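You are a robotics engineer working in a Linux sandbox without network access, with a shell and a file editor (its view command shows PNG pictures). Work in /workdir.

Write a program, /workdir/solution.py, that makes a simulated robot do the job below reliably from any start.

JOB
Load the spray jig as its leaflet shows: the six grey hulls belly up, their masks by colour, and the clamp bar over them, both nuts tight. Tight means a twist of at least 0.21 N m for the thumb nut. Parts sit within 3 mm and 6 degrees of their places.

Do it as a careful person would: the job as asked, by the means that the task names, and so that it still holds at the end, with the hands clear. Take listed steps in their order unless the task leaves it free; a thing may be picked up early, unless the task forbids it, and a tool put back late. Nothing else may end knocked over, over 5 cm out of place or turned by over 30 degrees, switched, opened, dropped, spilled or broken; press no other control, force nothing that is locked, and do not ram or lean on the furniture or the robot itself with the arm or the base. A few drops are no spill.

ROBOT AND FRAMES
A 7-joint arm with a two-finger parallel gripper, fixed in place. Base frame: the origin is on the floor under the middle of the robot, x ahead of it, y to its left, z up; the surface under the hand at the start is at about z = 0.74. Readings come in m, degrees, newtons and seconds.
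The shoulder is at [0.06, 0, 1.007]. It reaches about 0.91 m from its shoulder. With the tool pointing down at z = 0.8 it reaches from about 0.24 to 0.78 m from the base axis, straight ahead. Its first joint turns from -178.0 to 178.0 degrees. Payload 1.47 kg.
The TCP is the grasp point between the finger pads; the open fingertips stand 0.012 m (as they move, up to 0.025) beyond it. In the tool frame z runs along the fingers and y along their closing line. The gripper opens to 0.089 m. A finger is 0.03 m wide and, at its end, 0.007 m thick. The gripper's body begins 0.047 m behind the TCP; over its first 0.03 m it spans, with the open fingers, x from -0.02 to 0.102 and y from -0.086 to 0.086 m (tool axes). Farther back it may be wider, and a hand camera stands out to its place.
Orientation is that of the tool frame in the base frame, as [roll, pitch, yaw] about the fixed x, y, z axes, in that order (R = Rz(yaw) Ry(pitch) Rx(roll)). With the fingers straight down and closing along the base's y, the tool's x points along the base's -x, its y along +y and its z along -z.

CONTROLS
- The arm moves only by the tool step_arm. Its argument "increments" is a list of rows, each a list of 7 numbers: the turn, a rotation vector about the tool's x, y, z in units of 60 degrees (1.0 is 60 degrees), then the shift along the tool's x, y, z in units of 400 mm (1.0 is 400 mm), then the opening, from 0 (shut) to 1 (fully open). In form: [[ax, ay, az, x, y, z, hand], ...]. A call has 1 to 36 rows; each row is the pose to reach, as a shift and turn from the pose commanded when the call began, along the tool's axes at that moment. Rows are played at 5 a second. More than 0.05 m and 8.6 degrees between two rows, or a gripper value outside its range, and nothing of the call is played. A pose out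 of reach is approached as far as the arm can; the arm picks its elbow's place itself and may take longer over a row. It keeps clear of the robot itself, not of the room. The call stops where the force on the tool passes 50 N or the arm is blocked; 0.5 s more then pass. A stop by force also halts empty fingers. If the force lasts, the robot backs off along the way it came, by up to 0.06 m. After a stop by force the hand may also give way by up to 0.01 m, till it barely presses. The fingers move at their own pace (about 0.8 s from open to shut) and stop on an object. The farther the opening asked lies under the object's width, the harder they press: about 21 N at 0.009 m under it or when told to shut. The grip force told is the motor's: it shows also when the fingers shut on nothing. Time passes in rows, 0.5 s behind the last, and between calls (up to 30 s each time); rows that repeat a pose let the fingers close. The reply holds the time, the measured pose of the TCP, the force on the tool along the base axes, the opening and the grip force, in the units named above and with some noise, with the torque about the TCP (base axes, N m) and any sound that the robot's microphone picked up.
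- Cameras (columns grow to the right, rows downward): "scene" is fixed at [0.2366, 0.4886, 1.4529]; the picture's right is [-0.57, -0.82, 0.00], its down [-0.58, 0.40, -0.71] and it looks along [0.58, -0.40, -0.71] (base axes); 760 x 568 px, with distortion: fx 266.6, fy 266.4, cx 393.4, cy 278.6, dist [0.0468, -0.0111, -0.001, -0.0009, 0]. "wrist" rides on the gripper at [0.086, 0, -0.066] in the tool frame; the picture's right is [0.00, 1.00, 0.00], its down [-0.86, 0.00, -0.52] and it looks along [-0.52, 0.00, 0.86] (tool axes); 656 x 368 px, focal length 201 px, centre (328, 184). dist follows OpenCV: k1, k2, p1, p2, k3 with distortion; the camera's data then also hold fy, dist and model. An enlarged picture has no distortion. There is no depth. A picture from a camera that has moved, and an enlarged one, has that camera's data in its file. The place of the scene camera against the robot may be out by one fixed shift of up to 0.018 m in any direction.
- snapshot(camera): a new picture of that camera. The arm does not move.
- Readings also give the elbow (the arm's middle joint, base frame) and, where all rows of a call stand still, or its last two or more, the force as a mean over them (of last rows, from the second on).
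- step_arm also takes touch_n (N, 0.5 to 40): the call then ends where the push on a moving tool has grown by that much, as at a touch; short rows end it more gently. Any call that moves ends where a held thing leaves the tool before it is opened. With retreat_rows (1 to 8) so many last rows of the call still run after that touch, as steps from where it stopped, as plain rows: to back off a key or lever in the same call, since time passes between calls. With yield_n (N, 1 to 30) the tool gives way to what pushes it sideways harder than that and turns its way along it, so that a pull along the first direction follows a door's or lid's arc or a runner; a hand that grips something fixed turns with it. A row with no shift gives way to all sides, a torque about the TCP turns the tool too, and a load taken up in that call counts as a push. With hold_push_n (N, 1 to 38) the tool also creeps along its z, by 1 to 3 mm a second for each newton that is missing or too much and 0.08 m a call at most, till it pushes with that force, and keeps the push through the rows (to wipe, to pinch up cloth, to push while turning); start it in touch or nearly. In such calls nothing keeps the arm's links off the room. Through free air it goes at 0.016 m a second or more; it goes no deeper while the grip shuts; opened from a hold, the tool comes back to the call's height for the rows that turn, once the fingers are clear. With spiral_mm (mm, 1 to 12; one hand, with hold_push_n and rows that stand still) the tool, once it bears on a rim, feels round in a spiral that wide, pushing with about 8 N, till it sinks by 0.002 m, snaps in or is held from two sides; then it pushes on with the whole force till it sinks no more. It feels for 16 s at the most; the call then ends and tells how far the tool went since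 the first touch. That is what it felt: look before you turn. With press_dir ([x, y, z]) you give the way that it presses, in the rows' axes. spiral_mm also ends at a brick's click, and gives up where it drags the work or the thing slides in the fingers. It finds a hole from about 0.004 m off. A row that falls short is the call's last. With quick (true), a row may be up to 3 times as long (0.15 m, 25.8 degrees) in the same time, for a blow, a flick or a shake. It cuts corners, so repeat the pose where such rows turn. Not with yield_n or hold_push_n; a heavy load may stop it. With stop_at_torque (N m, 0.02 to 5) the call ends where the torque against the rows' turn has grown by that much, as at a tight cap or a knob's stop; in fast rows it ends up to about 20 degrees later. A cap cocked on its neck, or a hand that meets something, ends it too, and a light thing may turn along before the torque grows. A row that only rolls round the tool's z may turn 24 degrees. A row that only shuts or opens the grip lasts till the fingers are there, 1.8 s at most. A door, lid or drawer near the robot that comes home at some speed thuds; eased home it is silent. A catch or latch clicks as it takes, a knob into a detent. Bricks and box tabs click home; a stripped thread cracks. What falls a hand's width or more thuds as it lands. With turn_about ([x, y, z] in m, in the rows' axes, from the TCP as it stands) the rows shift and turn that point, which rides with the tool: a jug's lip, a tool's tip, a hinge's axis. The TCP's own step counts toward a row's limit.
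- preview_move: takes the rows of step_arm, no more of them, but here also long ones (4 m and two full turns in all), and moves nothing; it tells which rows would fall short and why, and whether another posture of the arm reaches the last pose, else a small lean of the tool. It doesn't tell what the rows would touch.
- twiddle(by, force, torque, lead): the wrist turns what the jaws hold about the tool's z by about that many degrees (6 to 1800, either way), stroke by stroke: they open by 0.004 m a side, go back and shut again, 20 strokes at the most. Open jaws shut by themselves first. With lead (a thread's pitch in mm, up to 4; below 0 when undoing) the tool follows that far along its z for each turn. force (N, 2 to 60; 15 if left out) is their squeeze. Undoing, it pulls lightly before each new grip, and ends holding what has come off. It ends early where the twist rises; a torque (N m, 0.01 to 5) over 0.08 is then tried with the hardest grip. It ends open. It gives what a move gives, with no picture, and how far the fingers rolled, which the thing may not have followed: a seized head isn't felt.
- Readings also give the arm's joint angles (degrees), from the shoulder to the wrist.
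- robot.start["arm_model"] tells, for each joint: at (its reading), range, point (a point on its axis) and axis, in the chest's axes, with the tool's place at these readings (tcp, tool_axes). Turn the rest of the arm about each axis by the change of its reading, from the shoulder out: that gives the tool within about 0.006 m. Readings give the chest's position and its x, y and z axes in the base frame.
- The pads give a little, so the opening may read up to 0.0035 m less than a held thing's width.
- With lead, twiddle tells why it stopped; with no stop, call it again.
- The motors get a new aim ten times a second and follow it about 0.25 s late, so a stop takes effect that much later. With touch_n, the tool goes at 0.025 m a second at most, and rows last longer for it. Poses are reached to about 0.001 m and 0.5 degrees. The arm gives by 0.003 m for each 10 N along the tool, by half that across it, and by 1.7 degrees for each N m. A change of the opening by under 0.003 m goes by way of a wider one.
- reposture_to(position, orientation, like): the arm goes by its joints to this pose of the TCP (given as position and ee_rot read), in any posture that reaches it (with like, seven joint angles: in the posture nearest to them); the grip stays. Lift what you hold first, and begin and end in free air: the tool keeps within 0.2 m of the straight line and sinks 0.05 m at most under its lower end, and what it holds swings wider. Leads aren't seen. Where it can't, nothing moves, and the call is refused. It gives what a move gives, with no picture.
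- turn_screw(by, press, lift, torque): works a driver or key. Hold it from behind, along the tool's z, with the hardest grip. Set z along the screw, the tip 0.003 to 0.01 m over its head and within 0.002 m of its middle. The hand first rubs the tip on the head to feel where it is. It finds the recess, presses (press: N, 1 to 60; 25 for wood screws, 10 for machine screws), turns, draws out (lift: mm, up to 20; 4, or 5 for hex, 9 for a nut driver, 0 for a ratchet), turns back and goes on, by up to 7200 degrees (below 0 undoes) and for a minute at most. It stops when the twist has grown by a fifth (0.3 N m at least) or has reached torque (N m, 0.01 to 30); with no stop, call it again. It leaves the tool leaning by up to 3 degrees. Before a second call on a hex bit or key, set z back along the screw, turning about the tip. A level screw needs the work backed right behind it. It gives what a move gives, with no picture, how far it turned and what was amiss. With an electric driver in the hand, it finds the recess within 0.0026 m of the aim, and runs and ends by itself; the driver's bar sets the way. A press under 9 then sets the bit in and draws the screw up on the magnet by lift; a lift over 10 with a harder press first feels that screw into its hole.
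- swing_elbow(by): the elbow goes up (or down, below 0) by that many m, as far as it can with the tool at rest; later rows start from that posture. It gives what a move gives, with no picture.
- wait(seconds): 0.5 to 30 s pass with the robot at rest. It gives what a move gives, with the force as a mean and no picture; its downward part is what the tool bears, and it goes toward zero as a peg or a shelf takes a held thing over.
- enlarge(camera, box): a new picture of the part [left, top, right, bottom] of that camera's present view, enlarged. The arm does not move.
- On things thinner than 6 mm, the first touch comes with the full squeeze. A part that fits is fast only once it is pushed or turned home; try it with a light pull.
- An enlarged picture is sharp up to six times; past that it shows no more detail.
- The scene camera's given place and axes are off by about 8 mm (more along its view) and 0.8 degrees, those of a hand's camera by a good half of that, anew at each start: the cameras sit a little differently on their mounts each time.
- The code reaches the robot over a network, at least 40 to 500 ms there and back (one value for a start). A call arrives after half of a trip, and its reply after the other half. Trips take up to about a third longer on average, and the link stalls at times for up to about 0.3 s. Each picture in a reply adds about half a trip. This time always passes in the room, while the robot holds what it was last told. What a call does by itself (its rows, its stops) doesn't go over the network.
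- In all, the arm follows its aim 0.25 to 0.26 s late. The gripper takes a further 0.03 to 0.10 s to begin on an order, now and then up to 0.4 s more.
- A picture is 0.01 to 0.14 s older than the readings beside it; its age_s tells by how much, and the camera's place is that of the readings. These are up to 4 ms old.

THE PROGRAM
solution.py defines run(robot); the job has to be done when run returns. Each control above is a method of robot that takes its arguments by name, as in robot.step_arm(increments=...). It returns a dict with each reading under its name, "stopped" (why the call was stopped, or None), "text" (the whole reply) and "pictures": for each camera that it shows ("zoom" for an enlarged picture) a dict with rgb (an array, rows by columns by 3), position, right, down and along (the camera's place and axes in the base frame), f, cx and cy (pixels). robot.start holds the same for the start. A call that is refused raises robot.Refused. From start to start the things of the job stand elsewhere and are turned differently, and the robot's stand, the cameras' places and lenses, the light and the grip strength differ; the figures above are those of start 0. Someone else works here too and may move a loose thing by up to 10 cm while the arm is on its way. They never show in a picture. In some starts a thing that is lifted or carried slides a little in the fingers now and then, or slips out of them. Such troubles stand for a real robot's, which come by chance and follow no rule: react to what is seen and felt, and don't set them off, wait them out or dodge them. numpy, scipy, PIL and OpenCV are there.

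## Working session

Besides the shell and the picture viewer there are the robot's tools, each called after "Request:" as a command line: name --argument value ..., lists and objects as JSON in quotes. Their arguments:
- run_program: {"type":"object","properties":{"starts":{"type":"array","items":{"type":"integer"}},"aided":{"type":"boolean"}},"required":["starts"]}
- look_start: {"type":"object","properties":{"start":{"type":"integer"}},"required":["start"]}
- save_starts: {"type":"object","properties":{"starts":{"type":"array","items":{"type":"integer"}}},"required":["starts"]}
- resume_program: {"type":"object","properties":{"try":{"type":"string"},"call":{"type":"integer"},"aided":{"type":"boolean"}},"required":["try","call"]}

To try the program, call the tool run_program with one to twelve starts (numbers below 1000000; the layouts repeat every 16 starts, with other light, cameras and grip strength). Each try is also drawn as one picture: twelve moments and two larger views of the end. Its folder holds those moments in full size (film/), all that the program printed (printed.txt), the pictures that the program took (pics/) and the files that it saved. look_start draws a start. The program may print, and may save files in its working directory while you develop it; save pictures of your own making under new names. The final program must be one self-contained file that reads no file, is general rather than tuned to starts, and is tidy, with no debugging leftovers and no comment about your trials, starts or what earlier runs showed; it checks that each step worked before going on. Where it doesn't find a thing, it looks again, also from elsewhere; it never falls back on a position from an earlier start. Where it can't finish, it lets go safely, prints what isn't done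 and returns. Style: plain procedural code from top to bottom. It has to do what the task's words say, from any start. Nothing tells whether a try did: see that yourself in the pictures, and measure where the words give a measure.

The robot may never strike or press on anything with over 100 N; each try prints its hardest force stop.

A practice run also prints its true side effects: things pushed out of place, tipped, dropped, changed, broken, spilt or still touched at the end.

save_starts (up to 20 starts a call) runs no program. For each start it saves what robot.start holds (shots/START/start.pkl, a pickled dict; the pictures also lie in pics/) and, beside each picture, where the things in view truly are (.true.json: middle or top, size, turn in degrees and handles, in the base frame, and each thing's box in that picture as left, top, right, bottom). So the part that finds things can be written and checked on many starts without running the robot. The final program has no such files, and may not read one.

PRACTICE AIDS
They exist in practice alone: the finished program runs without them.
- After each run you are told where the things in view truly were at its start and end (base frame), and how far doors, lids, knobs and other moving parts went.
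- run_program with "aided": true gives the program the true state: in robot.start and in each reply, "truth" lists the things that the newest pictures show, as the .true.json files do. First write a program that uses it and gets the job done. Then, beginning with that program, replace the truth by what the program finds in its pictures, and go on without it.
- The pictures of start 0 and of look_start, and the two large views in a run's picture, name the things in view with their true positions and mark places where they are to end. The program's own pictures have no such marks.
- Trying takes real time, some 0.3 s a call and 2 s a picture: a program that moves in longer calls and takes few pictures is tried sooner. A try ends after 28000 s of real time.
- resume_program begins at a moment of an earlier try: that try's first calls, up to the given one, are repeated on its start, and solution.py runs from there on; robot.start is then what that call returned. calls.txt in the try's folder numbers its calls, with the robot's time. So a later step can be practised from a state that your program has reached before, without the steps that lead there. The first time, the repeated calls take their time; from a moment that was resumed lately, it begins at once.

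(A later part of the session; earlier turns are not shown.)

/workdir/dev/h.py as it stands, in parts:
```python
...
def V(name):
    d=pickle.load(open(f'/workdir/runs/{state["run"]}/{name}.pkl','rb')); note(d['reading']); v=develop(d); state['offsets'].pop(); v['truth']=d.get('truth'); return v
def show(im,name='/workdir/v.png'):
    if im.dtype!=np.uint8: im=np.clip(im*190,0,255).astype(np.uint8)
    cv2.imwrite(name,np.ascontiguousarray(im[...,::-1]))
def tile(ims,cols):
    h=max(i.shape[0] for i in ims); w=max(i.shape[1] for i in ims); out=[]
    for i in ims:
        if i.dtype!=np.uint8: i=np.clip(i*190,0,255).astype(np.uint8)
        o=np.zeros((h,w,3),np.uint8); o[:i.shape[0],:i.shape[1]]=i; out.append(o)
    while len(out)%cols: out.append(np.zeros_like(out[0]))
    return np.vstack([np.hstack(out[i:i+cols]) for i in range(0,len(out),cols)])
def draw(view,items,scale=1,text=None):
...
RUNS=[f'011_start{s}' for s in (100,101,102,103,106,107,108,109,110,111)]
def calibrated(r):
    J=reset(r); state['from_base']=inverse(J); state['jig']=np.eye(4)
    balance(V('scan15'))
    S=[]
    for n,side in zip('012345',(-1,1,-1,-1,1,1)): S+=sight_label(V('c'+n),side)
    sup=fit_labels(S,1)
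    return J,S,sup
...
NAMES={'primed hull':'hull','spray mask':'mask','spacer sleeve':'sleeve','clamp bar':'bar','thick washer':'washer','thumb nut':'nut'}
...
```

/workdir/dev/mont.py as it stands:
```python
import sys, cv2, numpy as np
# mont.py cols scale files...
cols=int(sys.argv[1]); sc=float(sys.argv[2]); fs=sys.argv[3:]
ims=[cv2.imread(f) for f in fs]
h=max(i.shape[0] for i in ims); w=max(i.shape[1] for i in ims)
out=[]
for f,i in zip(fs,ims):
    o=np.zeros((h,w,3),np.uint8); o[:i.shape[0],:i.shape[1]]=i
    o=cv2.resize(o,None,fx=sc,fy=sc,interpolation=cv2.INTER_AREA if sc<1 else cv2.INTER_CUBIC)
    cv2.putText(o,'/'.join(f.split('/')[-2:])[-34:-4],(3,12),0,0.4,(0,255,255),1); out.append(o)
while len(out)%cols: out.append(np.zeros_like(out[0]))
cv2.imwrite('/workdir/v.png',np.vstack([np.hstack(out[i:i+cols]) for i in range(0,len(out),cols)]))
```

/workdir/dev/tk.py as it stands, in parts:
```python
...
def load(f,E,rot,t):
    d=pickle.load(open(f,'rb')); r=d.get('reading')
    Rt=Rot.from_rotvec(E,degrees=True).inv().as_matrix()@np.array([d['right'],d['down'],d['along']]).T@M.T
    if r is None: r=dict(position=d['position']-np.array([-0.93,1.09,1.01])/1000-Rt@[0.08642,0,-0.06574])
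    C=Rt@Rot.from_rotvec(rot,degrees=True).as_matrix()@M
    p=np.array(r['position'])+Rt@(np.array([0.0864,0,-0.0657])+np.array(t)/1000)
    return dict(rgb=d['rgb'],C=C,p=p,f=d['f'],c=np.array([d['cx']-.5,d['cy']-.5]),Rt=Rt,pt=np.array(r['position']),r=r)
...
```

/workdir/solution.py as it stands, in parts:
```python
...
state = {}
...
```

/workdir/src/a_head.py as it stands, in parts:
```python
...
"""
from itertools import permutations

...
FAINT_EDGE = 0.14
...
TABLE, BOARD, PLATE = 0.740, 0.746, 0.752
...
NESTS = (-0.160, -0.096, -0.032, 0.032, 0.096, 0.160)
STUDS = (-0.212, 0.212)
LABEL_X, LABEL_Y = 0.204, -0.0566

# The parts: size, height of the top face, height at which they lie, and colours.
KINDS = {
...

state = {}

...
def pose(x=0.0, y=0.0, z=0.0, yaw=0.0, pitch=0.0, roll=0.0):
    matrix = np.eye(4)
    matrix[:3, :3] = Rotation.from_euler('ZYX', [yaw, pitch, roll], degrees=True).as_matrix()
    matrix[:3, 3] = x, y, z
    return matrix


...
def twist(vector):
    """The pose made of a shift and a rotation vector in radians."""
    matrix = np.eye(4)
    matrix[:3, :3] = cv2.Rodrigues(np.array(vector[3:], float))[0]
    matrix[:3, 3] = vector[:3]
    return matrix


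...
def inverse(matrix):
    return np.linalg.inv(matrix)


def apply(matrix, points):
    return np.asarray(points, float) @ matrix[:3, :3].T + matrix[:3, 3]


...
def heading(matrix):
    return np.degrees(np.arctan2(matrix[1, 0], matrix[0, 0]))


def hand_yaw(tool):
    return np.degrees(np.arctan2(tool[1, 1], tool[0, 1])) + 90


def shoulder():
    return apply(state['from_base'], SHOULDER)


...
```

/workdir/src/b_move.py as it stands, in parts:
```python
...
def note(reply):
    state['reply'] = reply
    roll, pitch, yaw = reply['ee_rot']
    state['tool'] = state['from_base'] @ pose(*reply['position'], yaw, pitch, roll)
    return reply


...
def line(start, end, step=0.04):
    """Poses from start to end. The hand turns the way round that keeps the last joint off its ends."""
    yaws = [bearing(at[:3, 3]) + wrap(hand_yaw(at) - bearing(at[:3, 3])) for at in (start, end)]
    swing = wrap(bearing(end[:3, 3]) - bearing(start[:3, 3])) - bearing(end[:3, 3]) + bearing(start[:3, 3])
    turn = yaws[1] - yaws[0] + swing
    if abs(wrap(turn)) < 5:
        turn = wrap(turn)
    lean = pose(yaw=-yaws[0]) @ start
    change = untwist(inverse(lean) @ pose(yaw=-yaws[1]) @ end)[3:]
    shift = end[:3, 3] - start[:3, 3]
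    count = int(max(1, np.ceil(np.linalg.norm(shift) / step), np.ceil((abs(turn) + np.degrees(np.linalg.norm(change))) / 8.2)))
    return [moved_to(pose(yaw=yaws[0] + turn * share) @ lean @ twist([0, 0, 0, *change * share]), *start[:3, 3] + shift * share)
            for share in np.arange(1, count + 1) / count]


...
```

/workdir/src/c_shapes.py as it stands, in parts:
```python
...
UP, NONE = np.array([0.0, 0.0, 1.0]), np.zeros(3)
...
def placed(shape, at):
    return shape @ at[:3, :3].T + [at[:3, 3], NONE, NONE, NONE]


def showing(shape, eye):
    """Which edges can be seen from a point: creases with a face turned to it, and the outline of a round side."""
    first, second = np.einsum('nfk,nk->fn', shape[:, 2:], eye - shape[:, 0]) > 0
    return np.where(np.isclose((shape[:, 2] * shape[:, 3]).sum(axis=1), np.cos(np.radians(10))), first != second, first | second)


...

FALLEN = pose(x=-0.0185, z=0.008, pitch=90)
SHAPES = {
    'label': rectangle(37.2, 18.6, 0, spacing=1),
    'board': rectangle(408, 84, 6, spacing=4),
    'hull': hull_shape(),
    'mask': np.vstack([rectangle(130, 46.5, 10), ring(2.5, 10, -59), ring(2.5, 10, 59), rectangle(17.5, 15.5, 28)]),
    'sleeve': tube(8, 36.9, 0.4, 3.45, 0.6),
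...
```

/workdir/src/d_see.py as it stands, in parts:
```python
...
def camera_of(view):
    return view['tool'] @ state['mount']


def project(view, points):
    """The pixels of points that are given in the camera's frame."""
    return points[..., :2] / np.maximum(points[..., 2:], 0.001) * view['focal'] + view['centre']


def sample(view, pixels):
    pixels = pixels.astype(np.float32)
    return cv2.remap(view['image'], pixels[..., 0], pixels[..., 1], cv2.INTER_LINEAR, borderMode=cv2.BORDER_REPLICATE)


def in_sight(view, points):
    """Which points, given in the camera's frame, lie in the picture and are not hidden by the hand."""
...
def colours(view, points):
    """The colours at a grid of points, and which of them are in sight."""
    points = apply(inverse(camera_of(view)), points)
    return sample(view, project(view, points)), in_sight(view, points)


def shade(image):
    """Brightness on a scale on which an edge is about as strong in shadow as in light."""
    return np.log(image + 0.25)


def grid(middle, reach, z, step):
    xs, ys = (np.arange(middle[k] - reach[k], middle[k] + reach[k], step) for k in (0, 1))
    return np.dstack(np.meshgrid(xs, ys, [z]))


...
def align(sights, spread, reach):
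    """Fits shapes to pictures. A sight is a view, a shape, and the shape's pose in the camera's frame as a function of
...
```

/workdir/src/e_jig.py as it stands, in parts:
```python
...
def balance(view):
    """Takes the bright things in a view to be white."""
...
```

View /workdir/v1.png

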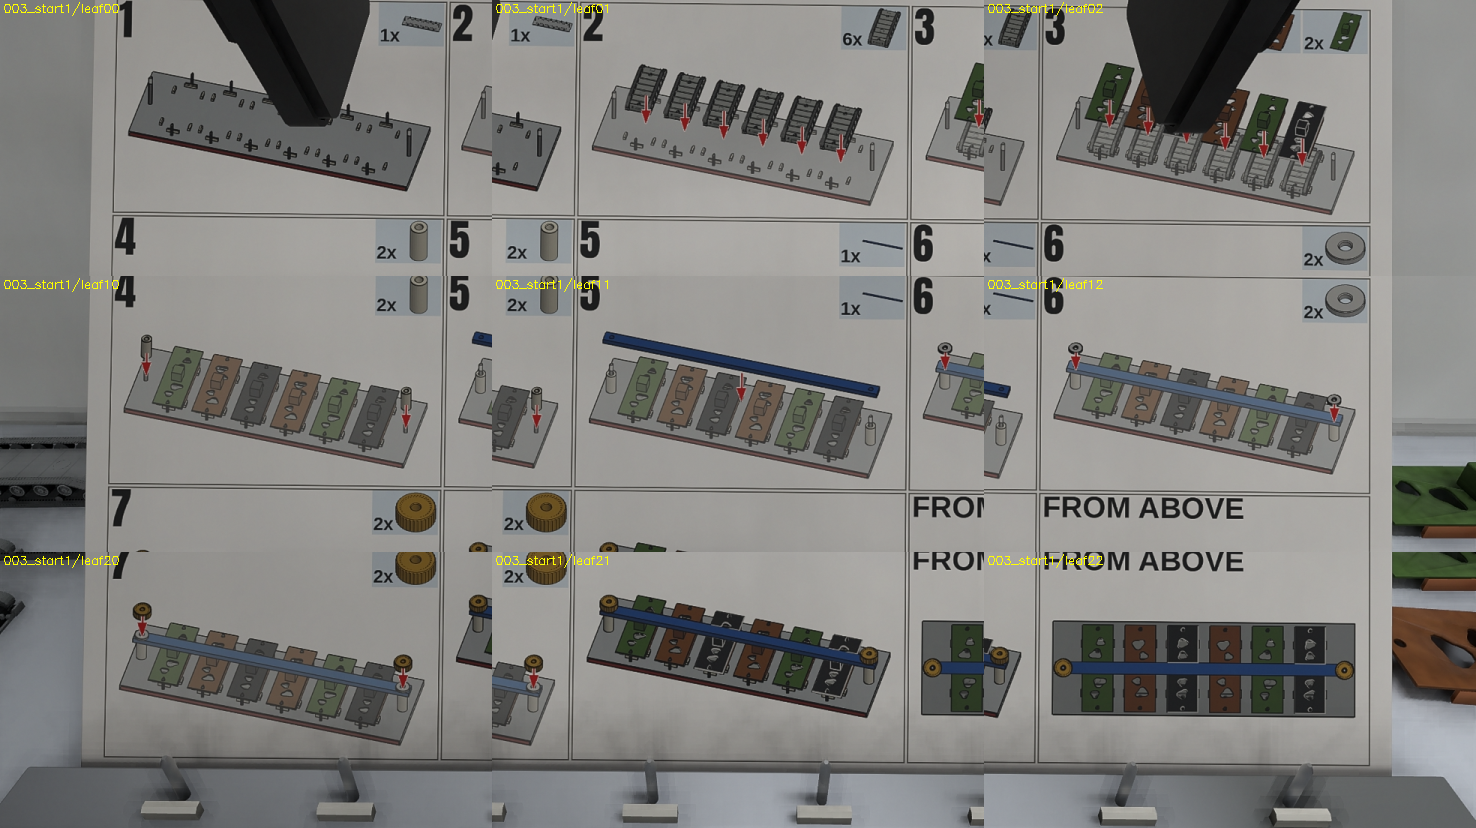

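```bash
cd /workdir; grep -n -i -A1 'twid\|^nut' runs/009_start1/log.txt | cut -c1-200 | head -60; grep -i 'twid' -A1 runs/010_start1/log.txt | cut -c380-1200; sed -n '/nut/,$p' dev/e1.py | head -50; python - <<'E'
import pickle
s=pickle.load(open('/workdir/shots/0/start.pkl','rb'))
for j in s['arm_model']['joints'] if 'joints' in s['arm_model'] else s['arm_model']: print(j)
print(s.keys())
E
grep -n 'twid' runs/009_start1/calls.txt | cut -c1-200
```

```text
137:nut0 hover t517 p[ -85.2 -198.4  807.5] F[-0.9  0.7 -0.3] T[ 0.    0.04 -0.02] w42.0 f0 q7 41 e[-0.2  -0.4  -0.51  0.1  -0.    0.  ] 
138-down       t520 p[ -85.5 -199.5  767.8] F[ 0.9 -0.9  0.9] T[ 0.    0.   -0.02] w42.0 f0 q7 41 e[-0.5  -1.5  -0.21  0.1   0.    0.1 ] 
--
141:nut0 above t529 p[-211.8   -0.5  842.7] F[ 0.2 -0.8 -1.3] T[-0.02 -0.01 -0.05] w28.0 f21 q7 22 e[ 0.2  -0.5  -0.31  0.1   0.    0.1 ] 
142-down       t531 p[-211.8    0.3  836.8] F[-0.4  0.2  0.6] T[ 0.02  0.02 -0.03] w28.0 f21 q7 22 e[ 0.2  -0.5  -0.31  0.1   0.    0.1 ] stopped in row 4: the force on the tool changed by as much a
--
144:twiddle    t594 p[-212.6   -0.3  837. ] F[ 0.9 -0.  -0.5] T[ 0.02  0.01 -0.01] w42.1 f0 q7 175 e[ 0.2  -0.5  -0.31  0.1   0.    0.1 ] 
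145-t: 593.9
--
161:twiddle    t655 p[-212.6    0.1  836.7] F[ 0.1 -0.1  0.1] T[ 0.01 -0.01  0.01] w42.1 f0 q7 175 e[ 0.2  -0.5  -0.31  0.1   0.    0.1 ] 
162-t: 655.3
--
178:twiddle    t717 p[-212.5   -0.5  838.1] F[1.  0.3 0.9] T[-0.01  0.02 -0.02] w42.1 f0 q7 175 e[ 0.2  -0.5  -0.31  0.1   0.    0.1 ] 
179-t: 717.3
--
195:twiddle    t778 p[-211.3    0.1  841.9] F[-0.3 -0.6 -0.2] T[-0.05  0.02 -0.01] w42.1 f0 q7 175 e[ 0.2  -0.5  -0.31  0.1   0.    0.1 ] 
196-t: 778.5
--
212:nut1 hover t800 p[  82.2 -156.3  814.8] F[ 1.1 -0.4  0.2] T[0.01 0.01 0.01] w42.5 f0 q7 -5 e[-0.1   0.4   0.79  0.2   0.    0.  ] 
213-down       t802 p[  81.3 -156.4  773.5] F[-0.2  0.2 -0.1] T[-0.03 -0.02  0.01] w42.5 f0 q7 -6 e[-1.    0.3  -0.51  0.1  -0.    0.  ] 
--
216:nut1 above t813 p[211.4  -0.4 842.5] F[-0.3  1.4 -0.3] T[0.02 0.01 0.02] w28.2 f21 q7 -32 e[-0.6  -0.4  -0.51  0.1   0.    0.1 ] 
217-down       t815 p[212.8  -0.5 837.2] F[ 0.3 -1.   0.8] T[0.02 0.05 0.01] w28.2 f21 q7 -32 e[-0.6  -0.4  -0.51  0.1   0.    0.1 ] stopped in row 4: the force on the tool changed by as much a
--
219:twiddle    t878 p[212.4  -1.6 838.6] F[0.7 0.4 0.5] T[ 0.02  0.01 -0.02] w42.0 f0 q7 176 e[-0.6  -0.4  -0.51  0.1   0.    0.1 ] 
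220-t: 878.3
--
236:twiddle    t939 p[211.5   0.1 839.8] F[ 1.3 -0.3 -0.3] T[-0.03  0.01 -0.03] w42.0 f0 q7 175 e[-0.6  -0.4  -0.51  0.1   0.    0.1 ] 
237-t: 938.8
--
253:twiddle    t1000 p[211.4  -0.3 840.2] F[ 0.7 -0.2 -0.8] T[ 0.   -0.01  0.01] w42.0 f0 q7 176 e[-0.6  -0.4  -0.51  0.1   0.    0.1 ] 
254-t: 999.7
--
270:twiddle    t1060 p[211.3   0.2 842.5] F[-0.4  0.5 -0.1] T[ 0.01  0.01 -0.05] w42.0 f0 q7 176 e[-0.6  -0.4  -0.51  0.1   0.    0.1 ] 
271-t: 1060.5

 0.0, 1.0]]; fingers rolled: 120.0; strokes: 2
        pick(robot, 'nut%d' % i, J(x, y), 90, z + 0.003, 0.028, 0.042, 5)
        X = (-0.212, 0.212)[i]
        place(robot, 'nut%d' % i, (X, 0), 90, 0.818, 0.804, 0.028, 0.04, 5, let=False)
        for k in range(4):
            r = note(robot.twiddle(by=1800, force=15, torque=0.3, lead=1.0)); say('twiddle')
            open('log.txt', 'a').write(r['text'][:900] + '\n' + str([k for k in r]) + '\n')
            zoom(robot, 'nut%d_t%d' % (i, k), [X, 0, 0.812], 5)
            scene_zoom(robot, 'nut%d_s%d' % (i, k), [X, 0, 0.812])
            if r['stopped']: break
        S['aim'] = S['p'], S['R']; S['hand'] = 0.45
        move(robot, S['p'] + [0, 0, 0.05], S['R'])
    move(robot, [0, -0.05, 1.0], attitude(90, 20))
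    zoom(robot, 'end', [0, 0, 0.8], 1)
at
range
point
axis
slides
tcp
tool_axes
dict_keys(['stopped', 'text', 't', 'position', 'ee_rot', 'ft_force', 'torque', 'width', 'finger_force', 'joint angles', 'elbow', 'chest position', 'chest axes', 'pictures', 'arm_model'])
385:385 593.9 s twiddle
388:388 655.3 s twiddle
391:391 717.3 s twiddle
394:394 778.5 s twiddle
418:418 878.3 s twiddle
421:421 938.8 s twiddle
424:424 999.7 s twiddle
427:427 1060.5 s twiddle
```

```bash
cd /workdir; sed -n 145,161p runs/009_start1/log.txt | cut -c1-250; python - <<'E'
import pickle
s=pickle.load(open('/workdir/shots/0/start.pkl','rb'))
print(s['arm_model']['range'])
E
python dev/mont.py 4 0.5 runs/009_start1/nut0_t?.png runs/009_start1/nut1_t?.png runs/010_start1/nut0_{above,k0,k4,end}.png runs/010_start1/nut1_{above,k0,k4,end}.png
```

```text
t: 593.9
position: [0.4727, 0.2226, 0.837]
ee_rot: [180.0, 0.0, -170.6]
ft_force: [0.0, -0.9, -0.5]
mean force: [0.14, 0.01, -0.11]
torque: [0.02, 0.01, -0.01]
width: 0.0421
finger_force: 0.1
joint angles: [92.8, 26.2, -67.2, 125.5, 32.8, 48.7, 175.4]
elbow: [0.1003, 0.1483, 1.2616]
chest position: [-0.0001, -0.0, 1.0071]
chest axes: [[1.0, 0.0, 0.0], [0.0, 1.0, 0.0], [0.0, 0.0, 1.0]]
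stops so far: 8, the hardest at 60 N
fingers rolled: 1070.0
strokes: 7
['stopped', 'text', 't', 'position', 'ee_rot', 'ft_force', 'mean force', 'torque', 'width', 'finger_force', 'joint angles', 'elbow', 'chest position', 'chest axes', 'stops so far', 'fingers rolled', 'strokes', 'truth', 'pictures']
twiddle    t655 p[-212.6    0.1  836.7] F[ 0.1 -0.1  0.1] T[ 0.01 -0.01  0.01] w42.1 f0 q7 175 e[ 0.2  -0.5  -0.31  0.1   0.    0.1 ] 
[[-175.0, 175.0], [-116.0, 118.0], [-175.0, 175.0], [-3.0, 181.0], [-175.0, 175.0], [-95.0, 178.0], [-175.0, 175.0]]
```

View /workdir/v.png

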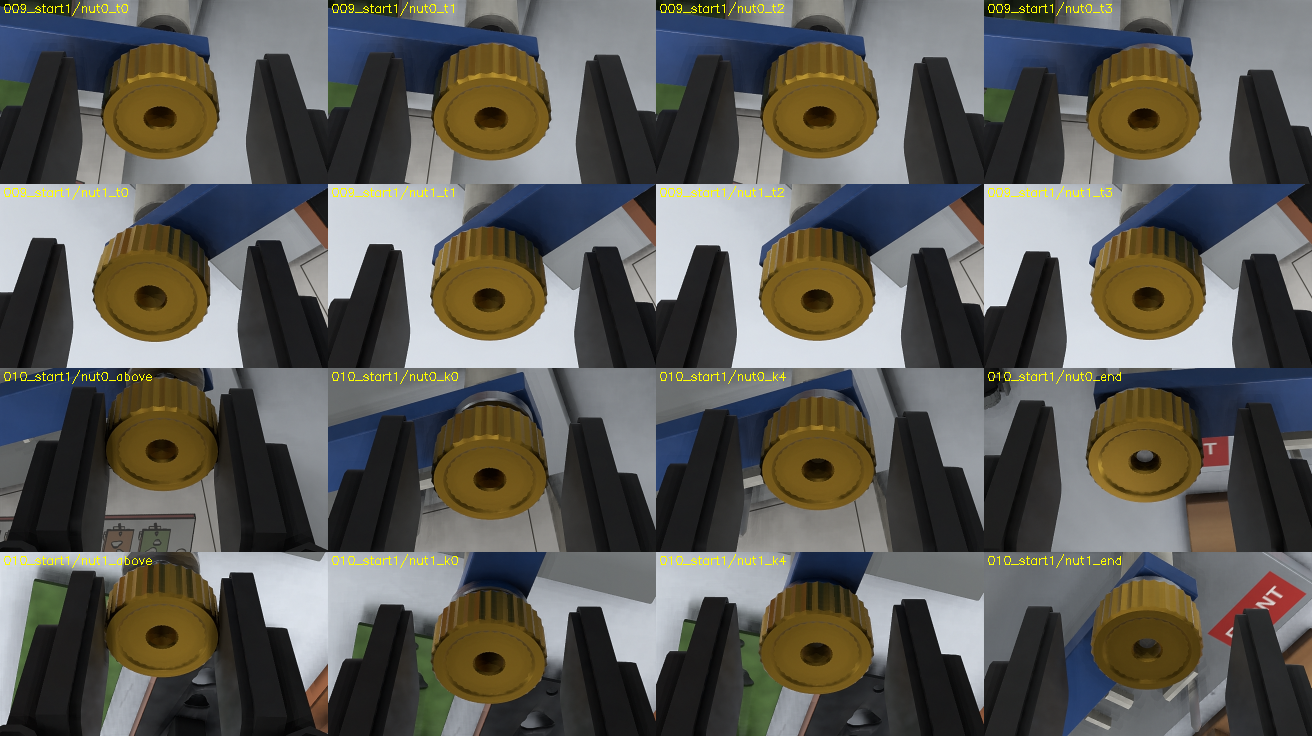

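```bash
cd /workdir; python - <<'E'
exec(open('/workdir/dev/h.py').read())
import json
for s in range(16):
    d=pickle.load(open(f'shots/{s}/start.pkl','rb'))
    T=[t for f in glob.glob(f'shots/{s}/pics/*.true.json') for t in json.load(open(f))['things']]
    j=[t for t in T if t['name']=='spray jig'][0]; J=pose(*j['centre'][:2],0,j['yaw'])
    state['from_base']=inverse(J); note(d)
    print(s,np.round(d['joint angles']),state['tool'][:3,3],round(j['yaw']),shoulder()[:2],np.round(d['ee_rot']), sorted({t['name'] for t in T}-set(NAMES)))
E
cat runs/011_start104/printed.txt | tail -3; cat runs/011_start104/calls.txt
```

```text
0 [-48.  -2.  -1. 106.   0.  77. 131.] [ 0.36 -0.06  1.05] -90 [ 0.01 -0.36] [ 180.    0. -180.] ['spray jig']
1 [  71.  -37.  -38.  136.  -22.   76. -135.] [-0.12 -0.11  1.01] -90 [ 0.01 -0.41] [180.   0. 180.] ['spray jig']
2 [  71.  -30.  -36.  118.  -17.   88. -140.] [ 0.14 -0.15  1.09] -45 [ 0.   -0.48] [-180.    0.  180.] ['spray jig']
3 [  96.  -39.  -63.  124.  -35.   79. -133.] [ 0.14 -0.12  1.  ] -45 [-0.05 -0.48] [ 180.    0. -180.] ['spray jig']
4 [  42.    2.    2.   96.   -0.   82. -136.] [ 0.01 -0.04  1.08] -45 [ 0.   -0.53] [-180.    0.  180.] ['spray jig']
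5 [  72.  -15.   -1.  126.   -0.   69. -109.] [-0.12 -0.12  1.01] -45 [ 0.05 -0.48] [-180.    0.  180.] ['spray jig']
6 [-42.  -7.  17. 114.   2.  73. 154.] [ 0.14 -0.01  1.03] -90 [-0.04 -0.41] [-180.    0.  180.] ['spray jig']
7 [-105.  -44.   62.  119.   38.   86.  126.] [ 0.32 -0.37  1.02] -45 [-0.05 -0.53] [ 180.    0. -180.] ['spray jig']
8 [  69.  -47.  -41.  127.  -29.   91. -143.] [-0.18 -0.04  1.06] -90 [-0.14 -0.36] [180.   0. 180.] ['spray jig']
9 [-97. -44.  58. 109.  36.  96. 137.] [ 0.38 -0.25  1.09] -45 [ 0.05 -0.48] [ 180.    0. -180.] ['spray jig']
10 [  41.   -9.   -9.  115.   -1.   74. -147.] [ 0.15 -0.06  1.04] -45 [ 0.05 -0.48] [ 180.    0. -180.] ['spray jig']
11 [-33.   1.  -3. 108.   0.  71. 143.] [0.2  0.03 1.01] -90 [-0.09 -0.36] [ 180.    0. -180.] ['spray jig']
12 [  61.    1.    3.  110.    0.   70. -116.] [-0.1  -0.03  1.01] -45 [ 0.05 -0.48] [-180.    0. -180.] ['spray jig']
13 [-66. -28.  -2. 128.  -1.  80. 113.] [ 0.27 -0.24  1.06] -90 [-0.04 -0.36] [-180.    0. -180.] ['spray jig']
14 [-31. -19.   5. 120.   2.  80. 154.] [ 0.26 -0.35  1.07] -45 [-0.1  -0.48] [-180.    0.  180.] ['spray jig']
15 [-60.  -8.   0. 114.   0.  74. 120.] [ 0.29 -0.19  1.04] -90 [-0.09 -0.41] [ 180.    0. -180.] ['spray jig']
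  File "solution.py", line 178, in move
    raise Trouble('a move was cut short: ' + stopped)
<run_path>.Trouble: a move was cut short: the arm fell short
1 3.4 s step_arm
```

```bash
cd /workdir; python - <<'E'
import re
s=open('src/a_head.py').read()
old=s[s.index('# The parts: size'):s.index('state = {}')]
new='''# How things look: size, height of the top face, height at which they lie, colours, and the least share of edges to be seen.
KINDS = {
    'board': {'size': (0.408, 0.084, 0.006), 'face': 0.006, 'floor': TABLE, 'colours': ('brown', 'brass', 'blue'), 'least': 0.35},
    'bar': {'size': (0.448, 0.018, 0.008), 'face': 0.008, 'floor': 0.754, 'colours': ('blue',), 'least': 0.45},
    'mask': {'size': (0.130, 0.0465, 0.010), 'face': 0.010, 'floor': TABLE, 'colours': ('green', 'brown', 'black'), 'least': 0.5},
    'hull': {'size': (0.100, 0.041, 0.018), 'face': 0.016, 'floor': TABLE, 'colours': ('grey',), 'least': 0.42},
    'nut': {'size': (0.028, 0.028, 0.012), 'face': 0.012, 'floor': 0.743, 'colours': ('brass',), 'least': 0.33},
    'sleeve': {'size': (0.016, 0.016, 0.037), 'face': 0.037, 'floor': 0.742, 'colours': ('grey',), 'least': 0.48},
    'washer': {'size': (0.022, 0.022, 0.004), 'face': 0.004, 'floor': 0.750, 'colours': ('grey',), 'least': 0.55},
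    'fallen sleeve': {'size': (0.037, 0.016, 0.016), 'face': 0.008, 'floor': 0.742, 'colours': ('grey',), 'least': 0.55},
}
KNOB = (0.018, 0.016, 0.028)

# The leaflet's steps: where the parts go, their turn and height there, how far above that they meet the jig,
# and the height on the part at which it is gripped.
STEPS = {
    'hull': {'places': NESTS, 'yaw': 90, 'seat': PLATE, 'rim': 0.005, 'grip': 0.010},
    'mask': {'places': NESTS, 'yaw': 90, 'seat': 0.761, 'rim': 0.010, 'grip': 0.018},
    'sleeve': {'places': STUDS, 'yaw': 0, 'seat': PLATE, 'rim': 0.058, 'grip': 0.025},
    'bar': {'places': (0.0,), 'yaw': 0, 'seat': 0.789, 'rim': 0.021, 'grip': 0.002},
    'washer': {'places': STUDS, 'yaw': 0, 'seat': 0.797, 'rim': 0.013, 'grip': 0.0045},
    'nut': {'places': STUDS, 'yaw': 0, 'seat': 0.801, 'rim': 0.009, 'grip': 0.008},
}

'''
s=s.replace(old,new).replace("from itertools import permutations","from itertools import permutations, product")
s=s.replace("LABEL_X, LABEL_Y = 0.204, -0.0566\n","LABEL_X, LABEL_Y = 0.204, -0.0566\nLEAFLET_FOOT, LEAFLET_SLOPE = 0.072, 61\n")
s=s.replace('''def hand_yaw(tool):''','''def lean(matrix):
    """The angle between a pose's z axis and the upright."""
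    return np.degrees(np.arccos(min(1.0, abs(matrix[2, 2]))))


def hand_yaw(tool):''')
open('src/a_head.py','w').write(s)
s=open('src/b_move.py').read()
s=s.replace("lean = pose(yaw=-yaws[0]) @ start","tilt = pose(yaw=-yaws[0]) @ start").replace("inverse(lean) @","inverse(tilt) @").replace("share) @ lean @","share) @ tilt @")
open('src/b_move.py','w').write(s)
E
cat > src/f_find.py <<'E'
# ---------------------------------------------------------------- finding parts in a view
# A part is a dict with its kind, colour and pose, and with its seat once it is in place.

def is_round(kind):
    return KINDS[kind]['size'][0] == KINDS[kind]['size'][1]


def middle_of(part):
    return apply(part['pose'], [0, 0, KINDS[part['kind']]['size'][2] / 2])


def colour_of(view, kind, at):
    """The name of the colour that a part's top face has, if the part lies at that pose, in the light round it."""
    length, width, _ = KINDS[kind]['size']
    angles = np.linspace(0, 2 * np.pi, 40)
    loop = np.c_[length * np.cos(angles), width * np.sin(angles), np.zeros(40)]
    (face, around), seen = colours(view, apply(at @ pose(z=KINDS[kind]['face']), [0.31 * loop, 0.8 * loop]))
    light = np.clip(np.percentile(around.mean(axis=1), 75), 0.5, 1.2)
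    return colour_name(np.median(face[seen[0]], axis=0) / light) if seen[0].sum() > 10 else None


def edge_field(image):
    """At each pixel, the cosine and sine of twice the edge's direction, scaled by how clear the edge is."""
    across, down = cv2.Sobel(shade(image), -1, 1, 0) / 4, cv2.Sobel(shade(image), -1, 0, 1) / 4
    field = np.dstack([(down ** 2 - across ** 2).sum(axis=2), -2 * (across * down).sum(axis=2)])
    return field / ((across ** 2 + down ** 2).sum(axis=2, keepdims=True) + FAINT_EDGE ** 2)


def doubled(runs):
    """Directions in the form in which an edge field holds them."""
    angles = 2 * np.arctan2(runs[:, 1], runs[:, 0])
    return np.c_[np.cos(angles), np.sin(angles)]


def likely_places(view, kind, middle, reach):
    """Poses at which the picture's edges run as the part's top edges would, the best first."""
    shape, face, step = SHAPES[kind], KINDS[kind]['face'], max(0.001, KINDS[kind]['size'][0] / 220)
    shape = shape[showing(shape, UP + [0, 1e-3, 0]) & (np.abs(shape[:, 0, 2] - face) < 0.005)]
    margin = int(np.linalg.norm(shape[:, 0, :2], axis=1).max() / step) + 1
    points = grid(middle, np.add(reach, margin * step), KINDS[kind]['floor'] + face, step)
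    image, seen = colours(view, points)
    field = cv2.GaussianBlur(edge_field(image) * seen[..., None], (0, 0), 1)
    yaws, scores = np.arange(0, 1 if is_round(kind) else 180, min(5, 200 / margin)), []
    for yaw in yaws:
        spots, runs = (shape[:, :2] @ pose(yaw=yaw)[:2, :3].T).transpose(1, 0, 2)
        template = np.zeros((2 * margin + 1, 2 * margin + 1, 2), np.float32)
        np.add.at(template, tuple(np.round(spots.T[::-1] / step).astype(int) + margin), doubled(runs))
        scores.append(cv2.matchTemplate(field, template, cv2.TM_CCORR) / len(shape))
    best = np.max(scores, axis=0)
    rows, columns = np.nonzero((best == cv2.dilate(best, np.ones((9, 9)))) & (best > max(0.1, 0.35 * best.max())))
    return [pose(*points[row + margin, column + margin, :2], KINDS[kind]['floor'], yaws[np.argmax([score[row, column] for score in scores])])
            for row, column in sorted(zip(rows, columns), key=lambda peak: -best[peak])[:40]]


def likely_hulls(view, middle, reach):
    """Poses at which two dark spots lie where a hull has its screw holes."""
    points = grid(middle, np.add(reach, 0.05), TABLE + 0.0142, 0.0007)
    image, seen = colours(view, points)
    grey = cv2.GaussianBlur(shade(image).mean(axis=2), (0, 0), 1.3)
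    depth = cv2.erode(grey, cv2.circle(np.zeros((15, 15), np.uint8), (7, 7), 6, 1)) - grey
    spots = points[(depth == cv2.dilate(depth, np.ones((9, 9)))) & (depth > 0.06) & seen]
    places = [pose(*first[:2], TABLE, np.degrees(np.arctan2(*(second - first)[1::-1]))) @ pose(x=0.0425)
              for first, second in permutations(spots, 2) if abs(np.linalg.norm(second - first) - 0.0685) < 0.003]
    return [at for at in places if np.all(np.abs(at[:2, 3] - middle) < reach)]


def fit(views, kind, guess, spread, leeway):
    """The pose of a part near a guess, and the share of its edges that the pictures show there."""
    def place(view):
        return lambda values: inverse(camera_of(view)) @ guess @ twist(values)

    reach = np.clip(leeway * views[0]['focal'] / np.linalg.norm((guess - camera_of(views[0]))[:3, 3]), 4, 60)
    values, support = align([(view, SHAPES[kind], place(view)) for view in views], np.maximum(spread, 1e-6), reach)
    return guess @ twist(values), support


def parts_in(view, kind, middle, reach):
    """What may be parts of one kind in a region of a view."""
    found = []
    for guess in likely_hulls(view, middle, reach) if kind == 'hull' else likely_places(view, kind, middle, reach):
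        colour = colour_of(view, kind, guess)
        if colour in KINDS[kind]['colours']:
            spread = [0.005, 0.005, 0.008 * is_round(kind), 0, 0, 0.1 * (not is_round(kind))]
            at, support = fit([view], kind, guess, spread, 0.002 if kind == 'hull' else 0.004)
            if support > KINDS[kind]['least']:
                found.append({'kind': kind, 'colour': colour, 'pose': at, 'support': support, 'seat': None})
    return sorted(found, key=lambda part: -part['support'])


def overlap(first, second):
    """The share of the smaller of two parts that the other covers, as seen from above."""
    outlines = [cv2.convexHull(np.float32(1000 * body_points(part)[:, :2])) for part in (first, second)]
    return cv2.intersectConvexConvex(*outlines)[0] / min(cv2.contourArea(outline) for outline in outlines)


def body_points(part):
    length, width, height = KINDS[part['kind']]['size']
    return apply(part['pose'], box_points((-length / 2, -width / 2, 0), (length / 2, width / 2, height)))


def search(view, part, pivot, ranges):
    """Looks for a part round its supposed pose, within so many metres along and degrees about the pivot's axes.
    Returns its pose and the share of its edges that the picture shows there."""
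    from_pivot, local = inverse(camera_of(view)) @ pivot, inverse(pivot) @ part['pose']
    shape = placed(SHAPES[part['kind']], local)
    shape = shape[showing(shape, inverse(from_pivot)[:3, 3]) & in_sight(view, apply(from_pivot, shape[:, 0]))]
    if len(shape) < 20:
        return part['pose'], 0.0
    blur = 0.0006 * view['focal'] / np.linalg.norm(from_pivot[:3, 3])
    field = {'image': cv2.GaussianBlur(edge_field(cv2.GaussianBlur(view['image'], (0, 0), 1)), (0, 0), blur)}
    steps = np.repeat([0.001, np.degrees(0.001 / np.linalg.norm(shape[:, 0], axis=1).max())], 3)
    values = [np.arange(-(limit // step), limit // step + 1) * step for limit, step in zip(ranges, steps)]
    shifts, guesses = np.array(list(product(*values[:3]))), []
    for turn in product(*values[3:]):
        turned = placed(shape, from_pivot @ twist([0, 0, 0, *np.radians(turn)]))
        runs = doubled(project(view, turned[:, 0] + 1e-4 * turned[:, 1]) - project(view, turned[:, 0]))
        scores = (sample(field, project(view, turned[:, 0] + (shifts @ from_pivot[:3, :3].T)[:, None])) * runs).sum(axis=(1, 2))
        guesses += [(scores[best], np.r_[shifts[best], np.radians(turn)]) for best in np.argsort(-scores)[:2]]
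    guesses.sort(key=lambda guess: -guess[0])
    starts = [part['pose']] + [pivot @ twist(guess) @ local for _, guess in guesses[:4]]
    spread = [0.001, 0.001, 0.001] + ([0.08, 0.08, 0] if is_round(part['kind']) else [0.02, 0.02, 0.02])
    fits = [fit([view], part['kind'], start, spread, 0.0015) for start in starts]
    return max(fits, key=lambda result: result[1] - 3 * np.linalg.norm((result[0] - part['pose'])[:3, 3]))


E
python - <<'E'
s=open('/workdir/src/c_shapes.py').read()
s=s.replace('''FALLEN = pose(''','''def box_points(low, high):
    """Points on the faces of a box."""
    axes = [np.linspace(start, end, int(np.clip((end - start) / 0.008 + 2, 3, 14))) for start, end in zip(low, high)]
    points = np.stack(np.meshgrid(*axes), axis=-1).reshape(-1, 3)
    return points[np.any(np.isclose(points, low) | np.isclose(points, high), axis=1)]


FALLEN = pose(''')
open('/workdir/src/c_shapes.py','w').write(s)
s=open('/workdir/src/d_see.py').read()
s=s.replace('''def shade(image):''','''def colour_name(colour):
    red, green, blue = colour
    if blue > 1.4 * red + 0.05:
        return 'blue'
    if green > 1.15 * max(red, blue) + 0.02:
        return 'green'
    if red > 1.4 * blue + 0.05:
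        return 'brass' if green - blue > 0.62 * (red - blue) else 'brown'
    return 'black' if green < 0.33 else 'grey'


def shade(image):''')
open('/workdir/src/d_see.py','w').write(s)
E
cat > dev/t1.py <<'E'
exec(open('/workdir/dev/h.py').read())
REG={'left':((-.34,.02),(.13,.26)),'right':((.34,.02),(.14,.26)),'mid':((0,-.14),(.27,.1))}
out={}
for r in RUNS:
    J,S,sup=calibrated(r); parts=[]; t0=time.time(); vs=[]
    for n,(m,re) in REG.items():
        v=V(n); balance(v); vs.append(v)
        for kind in KINDS:
            if kind in('bar','board') and n!='mid': continue
            for p in parts_in(v,kind,m,re): p['view']=n; parts.append(p)
    kept=[]; rej=[]
    for p in sorted(parts,key=lambda p:(list(KINDS).index(p['kind']),-p['support'])):
        if all(overlap(p,q)<0.25 or (q['kind']=='board')!=(p['kind']=='board') for q in kept): kept.append(p)
        else: rej.append(p)
    print(r,'%.0fs'%(time.time()-t0),' | '.join(k+' '+' '.join('%.2f'%p['support']+(p['colour'][:2] if k in('mask','board') else '') for p in kept if p['kind']==k) for k in KINDS))
    out[r]=(kept,shoulder(),state['from_base'])
pickle.dump(out,open('/workdir/dev/surveys.pkl','wb'))
E
python dev/t1.py
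```

```text
011_start100 9s board 0.63br 0.60br | bar 0.72 | mask 0.90bl 0.87br 0.84gr 0.81gr 0.77bl | hull 0.79 0.78 0.74 0.73 0.72 0.67 | nut 0.67 0.53 | sleeve 0.78 0.68 | washer 0.86 0.85 | fallen sleeve 0.62
011_start101 9s board 0.71br 0.57br | bar 0.67 | mask 0.88bl 0.83gr 0.81gr 0.80br 0.78bl 0.76br | hull 0.75 0.73 0.72 0.72 0.70 0.68 | nut 0.70 0.53 | sleeve 0.74 0.68 | washer 0.81 0.76 | fallen sleeve 
011_start102 9s board 0.60br 0.56br | bar 0.70 | mask 0.89bl 0.84br 0.82gr 0.80gr 0.74br 0.64bl | hull 0.75 0.74 0.71 0.70 0.65 0.60 | nut 0.66 0.50 | sleeve 0.79 0.68 | washer 0.86 0.83 | fallen sleeve 
011_start103 9s board 0.62br 0.50br | bar 0.72 | mask 0.88bl 0.85gr 0.82br 0.81gr 0.75br 0.68bl | hull 0.82 0.77 0.76 0.75 0.70 0.68 | nut 0.74 0.44 | sleeve 0.79 0.74 | washer 0.86 0.74 | fallen sleeve 0.56
011_start106 9s board 0.71br 0.58br 0.48br | bar 0.67 | mask 0.87bl 0.81gr 0.81gr 0.80br 0.78br 0.66bl | hull 0.71 0.70 0.69 0.68 0.68 0.66 | nut 0.66 0.64 | sleeve 0.77 0.71 | washer 0.85 0.80 | fallen sleeve 0.60
011_start107 9s board 0.67br 0.55br | bar 0.64 | mask 0.80br 0.80gr 0.79br 0.77gr 0.70bl 0.66bl | hull 0.72 0.72 0.69 0.64 0.62 0.54 | nut 0.66 0.42 | sleeve 0.67 | washer 0.84 0.81 | fallen sleeve 0.57 0.55
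011_start108 10s board 0.69br 0.65br | bar 0.75 | mask 0.88br 0.87bl 0.85gr 0.84gr 0.81br 0.75bl | hull 0.79 0.77 0.76 0.76 0.76 0.72 | nut 0.74 0.69 | sleeve 0.88 0.85 | washer 0.87 0.86 0.56 | fallen sleeve 0.57 0.55
011_start109 9s board 0.53br | bar 0.69 | mask 0.87bl 0.82gr 0.78gr 0.75br 0.75br 0.67bl | hull 0.75 0.74 0.71 0.70 0.64 0.64 | nut 0.70 0.64 | sleeve 0.60 0.58 | washer 0.81 0.71 | fallen sleeve 
011_start110 10s board 0.62br 0.59br | bar 0.78 | mask 0.87bl 0.86br 0.85gr 0.84gr 0.76br 0.75bl | hull 0.81 0.79 0.79 0.78 0.72 0.72 | nut 0.72 0.69 | sleeve 0.86 0.85 | washer 0.88 0.78 0.56 | fallen sleeve 0.60 0.60 0.55
011_start111 9s board 0.63br | bar 0.73 | mask 0.90bl 0.87gr 0.84br 0.81gr 0.77bl 0.77br | hull 0.82 0.80 0.79 0.76 0.70 0.70 | nut 0.71 0.69 | sleeve 0.81 0.66 | washer 0.88 0.80 | fallen sleeve 0.57
```

```bash
cd /workdir; cat > dev/t2.py <<'E'
exec(open('/workdir/dev/h.py').read())
out=pickle.load(open('/workdir/dev/surveys.pkl','rb'))
for r,(kept,sh,fb) in out.items():
    print(r,[(p['kind'][:4],round(p['support'],2),*np.round(p['pose'][:3,3]*1000).astype(int).tolist(),round(heading(p['pose']))) for p in kept if p['kind'] in('board','fallen sleeve') or p['kind']=='washer' and p['support']<.6])
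for r in RUNS:
    J,S,sup=calibrated(r); v=V('right'); balance(v); row=[]
    for g in likely_places(v,'mask',(.34,.02),(.14,.26))[:6]:
        kind='mask'; length, width, _ = KINDS[kind]['size']; angles = np.linspace(0, 2 * np.pi, 40)
        loop = np.c_[length * np.cos(angles), width * np.sin(angles), np.zeros(40)]
        (face, around), seen = colours(v, apply(g @ pose(z=KINDS[kind]['face']), [0.31 * loop, 0.8 * loop]))
        light = np.clip(np.percentile(around.mean(axis=1), 75), 0.5, 1.2); c=np.median(face[seen[0]], axis=0) / light
        row.append(colour_name(c)[:3]+str(c))
    print(r[-3:],*sorted(row))
E
python dev/t2.py
```

```text
011_start100 [('boar', np.float64(0.63), 189, -137, 740, 0), ('boar', np.float64(0.6), -188, -137, 740, 0), ('fall', np.float64(0.62), 339, 138, 742, 19)]
011_start101 [('boar', np.float64(0.71), -211, -172, 740, 0), ('boar', np.float64(0.57), 193, -147, 740, 179)]
011_start102 [('boar', np.float64(0.6), 188, -137, 740, 0), ('boar', np.float64(0.56), -219, -138, 740, 0)]
011_start103 [('boar', np.float64(0.62), 188, -138, 740, 0), ('boar', np.float64(0.5), -240, -173, 740, 0), ('fall', np.float64(0.56), -164, -76, 742, 95)]
011_start106 [('boar', np.float64(0.71), -258, -129, 740, 179), ('boar', np.float64(0.58), 223, -134, 740, 179), ('boar', np.float64(0.48), -17, -173, 740, 0), ('fall', np.float64(0.6), 165, -73, 742, 90)]
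011_start107 [('boar', np.float64(0.67), 217, -131, 740, 0), ('boar', np.float64(0.55), -54, -215, 740, 0), ('fall', np.float64(0.57), 166, -69, 742, 93), ('fall', np.float64(0.55), 196, -71, 742, 88)]
011_start108 [('boar', np.float64(0.69), -189, -137, 740, 0), ('boar', np.float64(0.65), 188, -138, 740, 0), ('wash', np.float64(0.56), -124, -220, 745, 0), ('fall', np.float64(0.57), -164, -76, 742, 95), ('fall', np.float64(0.55), -211, -84, 742, 89)]
011_start109 [('boar', np.float64(0.53), -221, -172, 740, 0)]
011_start110 [('boar', np.float64(0.62), 189, -138, 740, 0), ('boar', np.float64(0.59), -189, -138, 740, 0), ('wash', np.float64(0.56), 112, -222, 745, 0), ('fall', np.float64(0.6), -293, -35, 742, 94), ('fall', np.float64(0.6), -165, -77, 742, 96), ('fall', np.float64(0.55), 195, -85, 742, 88)]
011_start111 [('boar', np.float64(0.63), 210, -151, 740, 177), ('fall', np.float64(0.57), 32, -88, 742, 91)]
100 bla[0.18 0.18 0.18] bla[0.19 0.19 0.19] bra[0.42 0.34 0.2 ] bro[0.41 0.3  0.2 ] gre[0.28 0.36 0.21] gre[0.32 0.42 0.23]
101 bla[0.18 0.18 0.19] bla[0.19 0.19 0.2 ] bro[0.44 0.31 0.21] bro[0.46 0.33 0.22] gre[0.3  0.39 0.22] gre[0.33 0.42 0.24]
102 bla[0.17 0.17 0.17] bla[0.19 0.19 0.19] bro[0.44 0.3  0.18] bro[0.46 0.33 0.2 ] gre[0.28 0.36 0.2 ] gre[0.32 0.42 0.24]
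103 bla[0.16 0.16 0.16] bla[0.17 0.17 0.17] bro[0.46 0.31 0.2 ] bro[0.47 0.31 0.18] gre[0.31 0.42 0.22] gre[0.33 0.42 0.23]
106 bla[0.2  0.2  0.21] bla[0.2  0.2  0.21] bro[0.45 0.3  0.2 ] bro[0.47 0.31 0.2 ] gre[0.29 0.38 0.22] gre[0.33 0.42 0.24]
107 bla[0.18 0.19 0.19] bla[0.21 0.22 0.22] bro[0.43 0.29 0.19] bro[0.43 0.31 0.2 ] gre[0.28 0.35 0.2 ] gre[0.32 0.39 0.24]
108 bla[0.17 0.17 0.17] bla[0.18 0.17 0.17] bro[0.45 0.29 0.19] bro[0.48 0.33 0.19] gre[0.33 0.44 0.22] gre[0.34 0.43 0.23]
109 bla[0.17 0.17 0.17] bla[0.18 0.18 0.18] bro[0.45 0.33 0.2 ] bro[0.48 0.3  0.2 ] gre[0.31 0.41 0.21] gre[0.32 0.41 0.23]
110 bla[0.16 0.16 0.17] bla[0.17 0.17 0.17] bro[0.46 0.32 0.19] bro[0.48 0.32 0.19] gre[0.27 0.37 0.18] gre[0.32 0.42 0.23]
111 bla[0.17 0.17 0.17] bla[0.18 0.19 0.19] bro[0.44 0.29 0.18] bro[0.48 0.32 0.19] gre[0.29 0.39 0.2 ] gre[0.33 0.43 0.23]
```

```bash
cd /workdir; cat > dev/t2.py <<'E'
exec(open('/workdir/dev/h.py').read())
J,S,sup=calibrated('011_start107'); v=V('mid'); balance(v)
G=likely_places(v,'fallen sleeve',(0.14,-.2),(.03,.03)); ims=[]
for g in G[:3]:
    at,s=fit([v],'fallen sleeve',g,[.005,.005,0,0,0,.1],.004)
    print(g[:3,3]*1000,heading(g),colour_of(v,'fallen sleeve',g),at[:3,3]*1000,heading(at),s)
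    im=draw(v,[(SHAPES['fallen sleeve'],at)],6); ims.append(im[230*6:310*6,440*6:520*6])
print([np.round(g[:2,3]*1000) for g in likely_places(v,'fallen sleeve',(0,-.14),(.27,.1))])
show(tile(ims,3))
E
python dev/t2.py
```

```text
[ 141. -202.  742.] 85.0 grey [ 139.9  -198.01  742.  ] 90.3201632550741 0.5067816875790516
[ 118. -193.  742.] 89.99999999999999 grey [ 118.89 -190.26  742.  ] 85.15726798999383 0.28065662790866686
[ 115. -203.  742.] 175.0 grey [ 110.99 -202.69  742.  ] 178.43479083925638 0.23771706913592416
[array([206., -57.]), array([-205.,  -57.]), array([  26., -235.]), array([-126., -235.]), array([-231., -235.]), array([-142., -235.]), array([-214., -235.]), array([-157., -235.]), array([-198., -235.]), array([-172., -235.]), array([ 141., -202.]), array([167., -70.]), array([-99., -71.]), array([ 32., -70.]), array([-186., -107.]), array([-33., -70.]), array([  44., -193.]), array([ 118., -193.]), array([ 99., -70.]), array([ -26., -164.]), array([195., -70.]), array([  88., -193.]), array([ -30., -194.]), array([169., -58.]), array([211., -70.]), array([  15., -226.]), array([-196.,  -98.]), array([ -80., -194.]), array([ 220., -134.]), array([ 237., -133.]), array([  -1., -193.]), array([-159., -194.]), array([-150., -194.]), array([-138., -194.]), array([-165.,  -71.]), array([   6., -192.]), array([ 210., -124.]), array([ 210., -162.]), array([-183., -134.]), array([-108., -194.])]
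```

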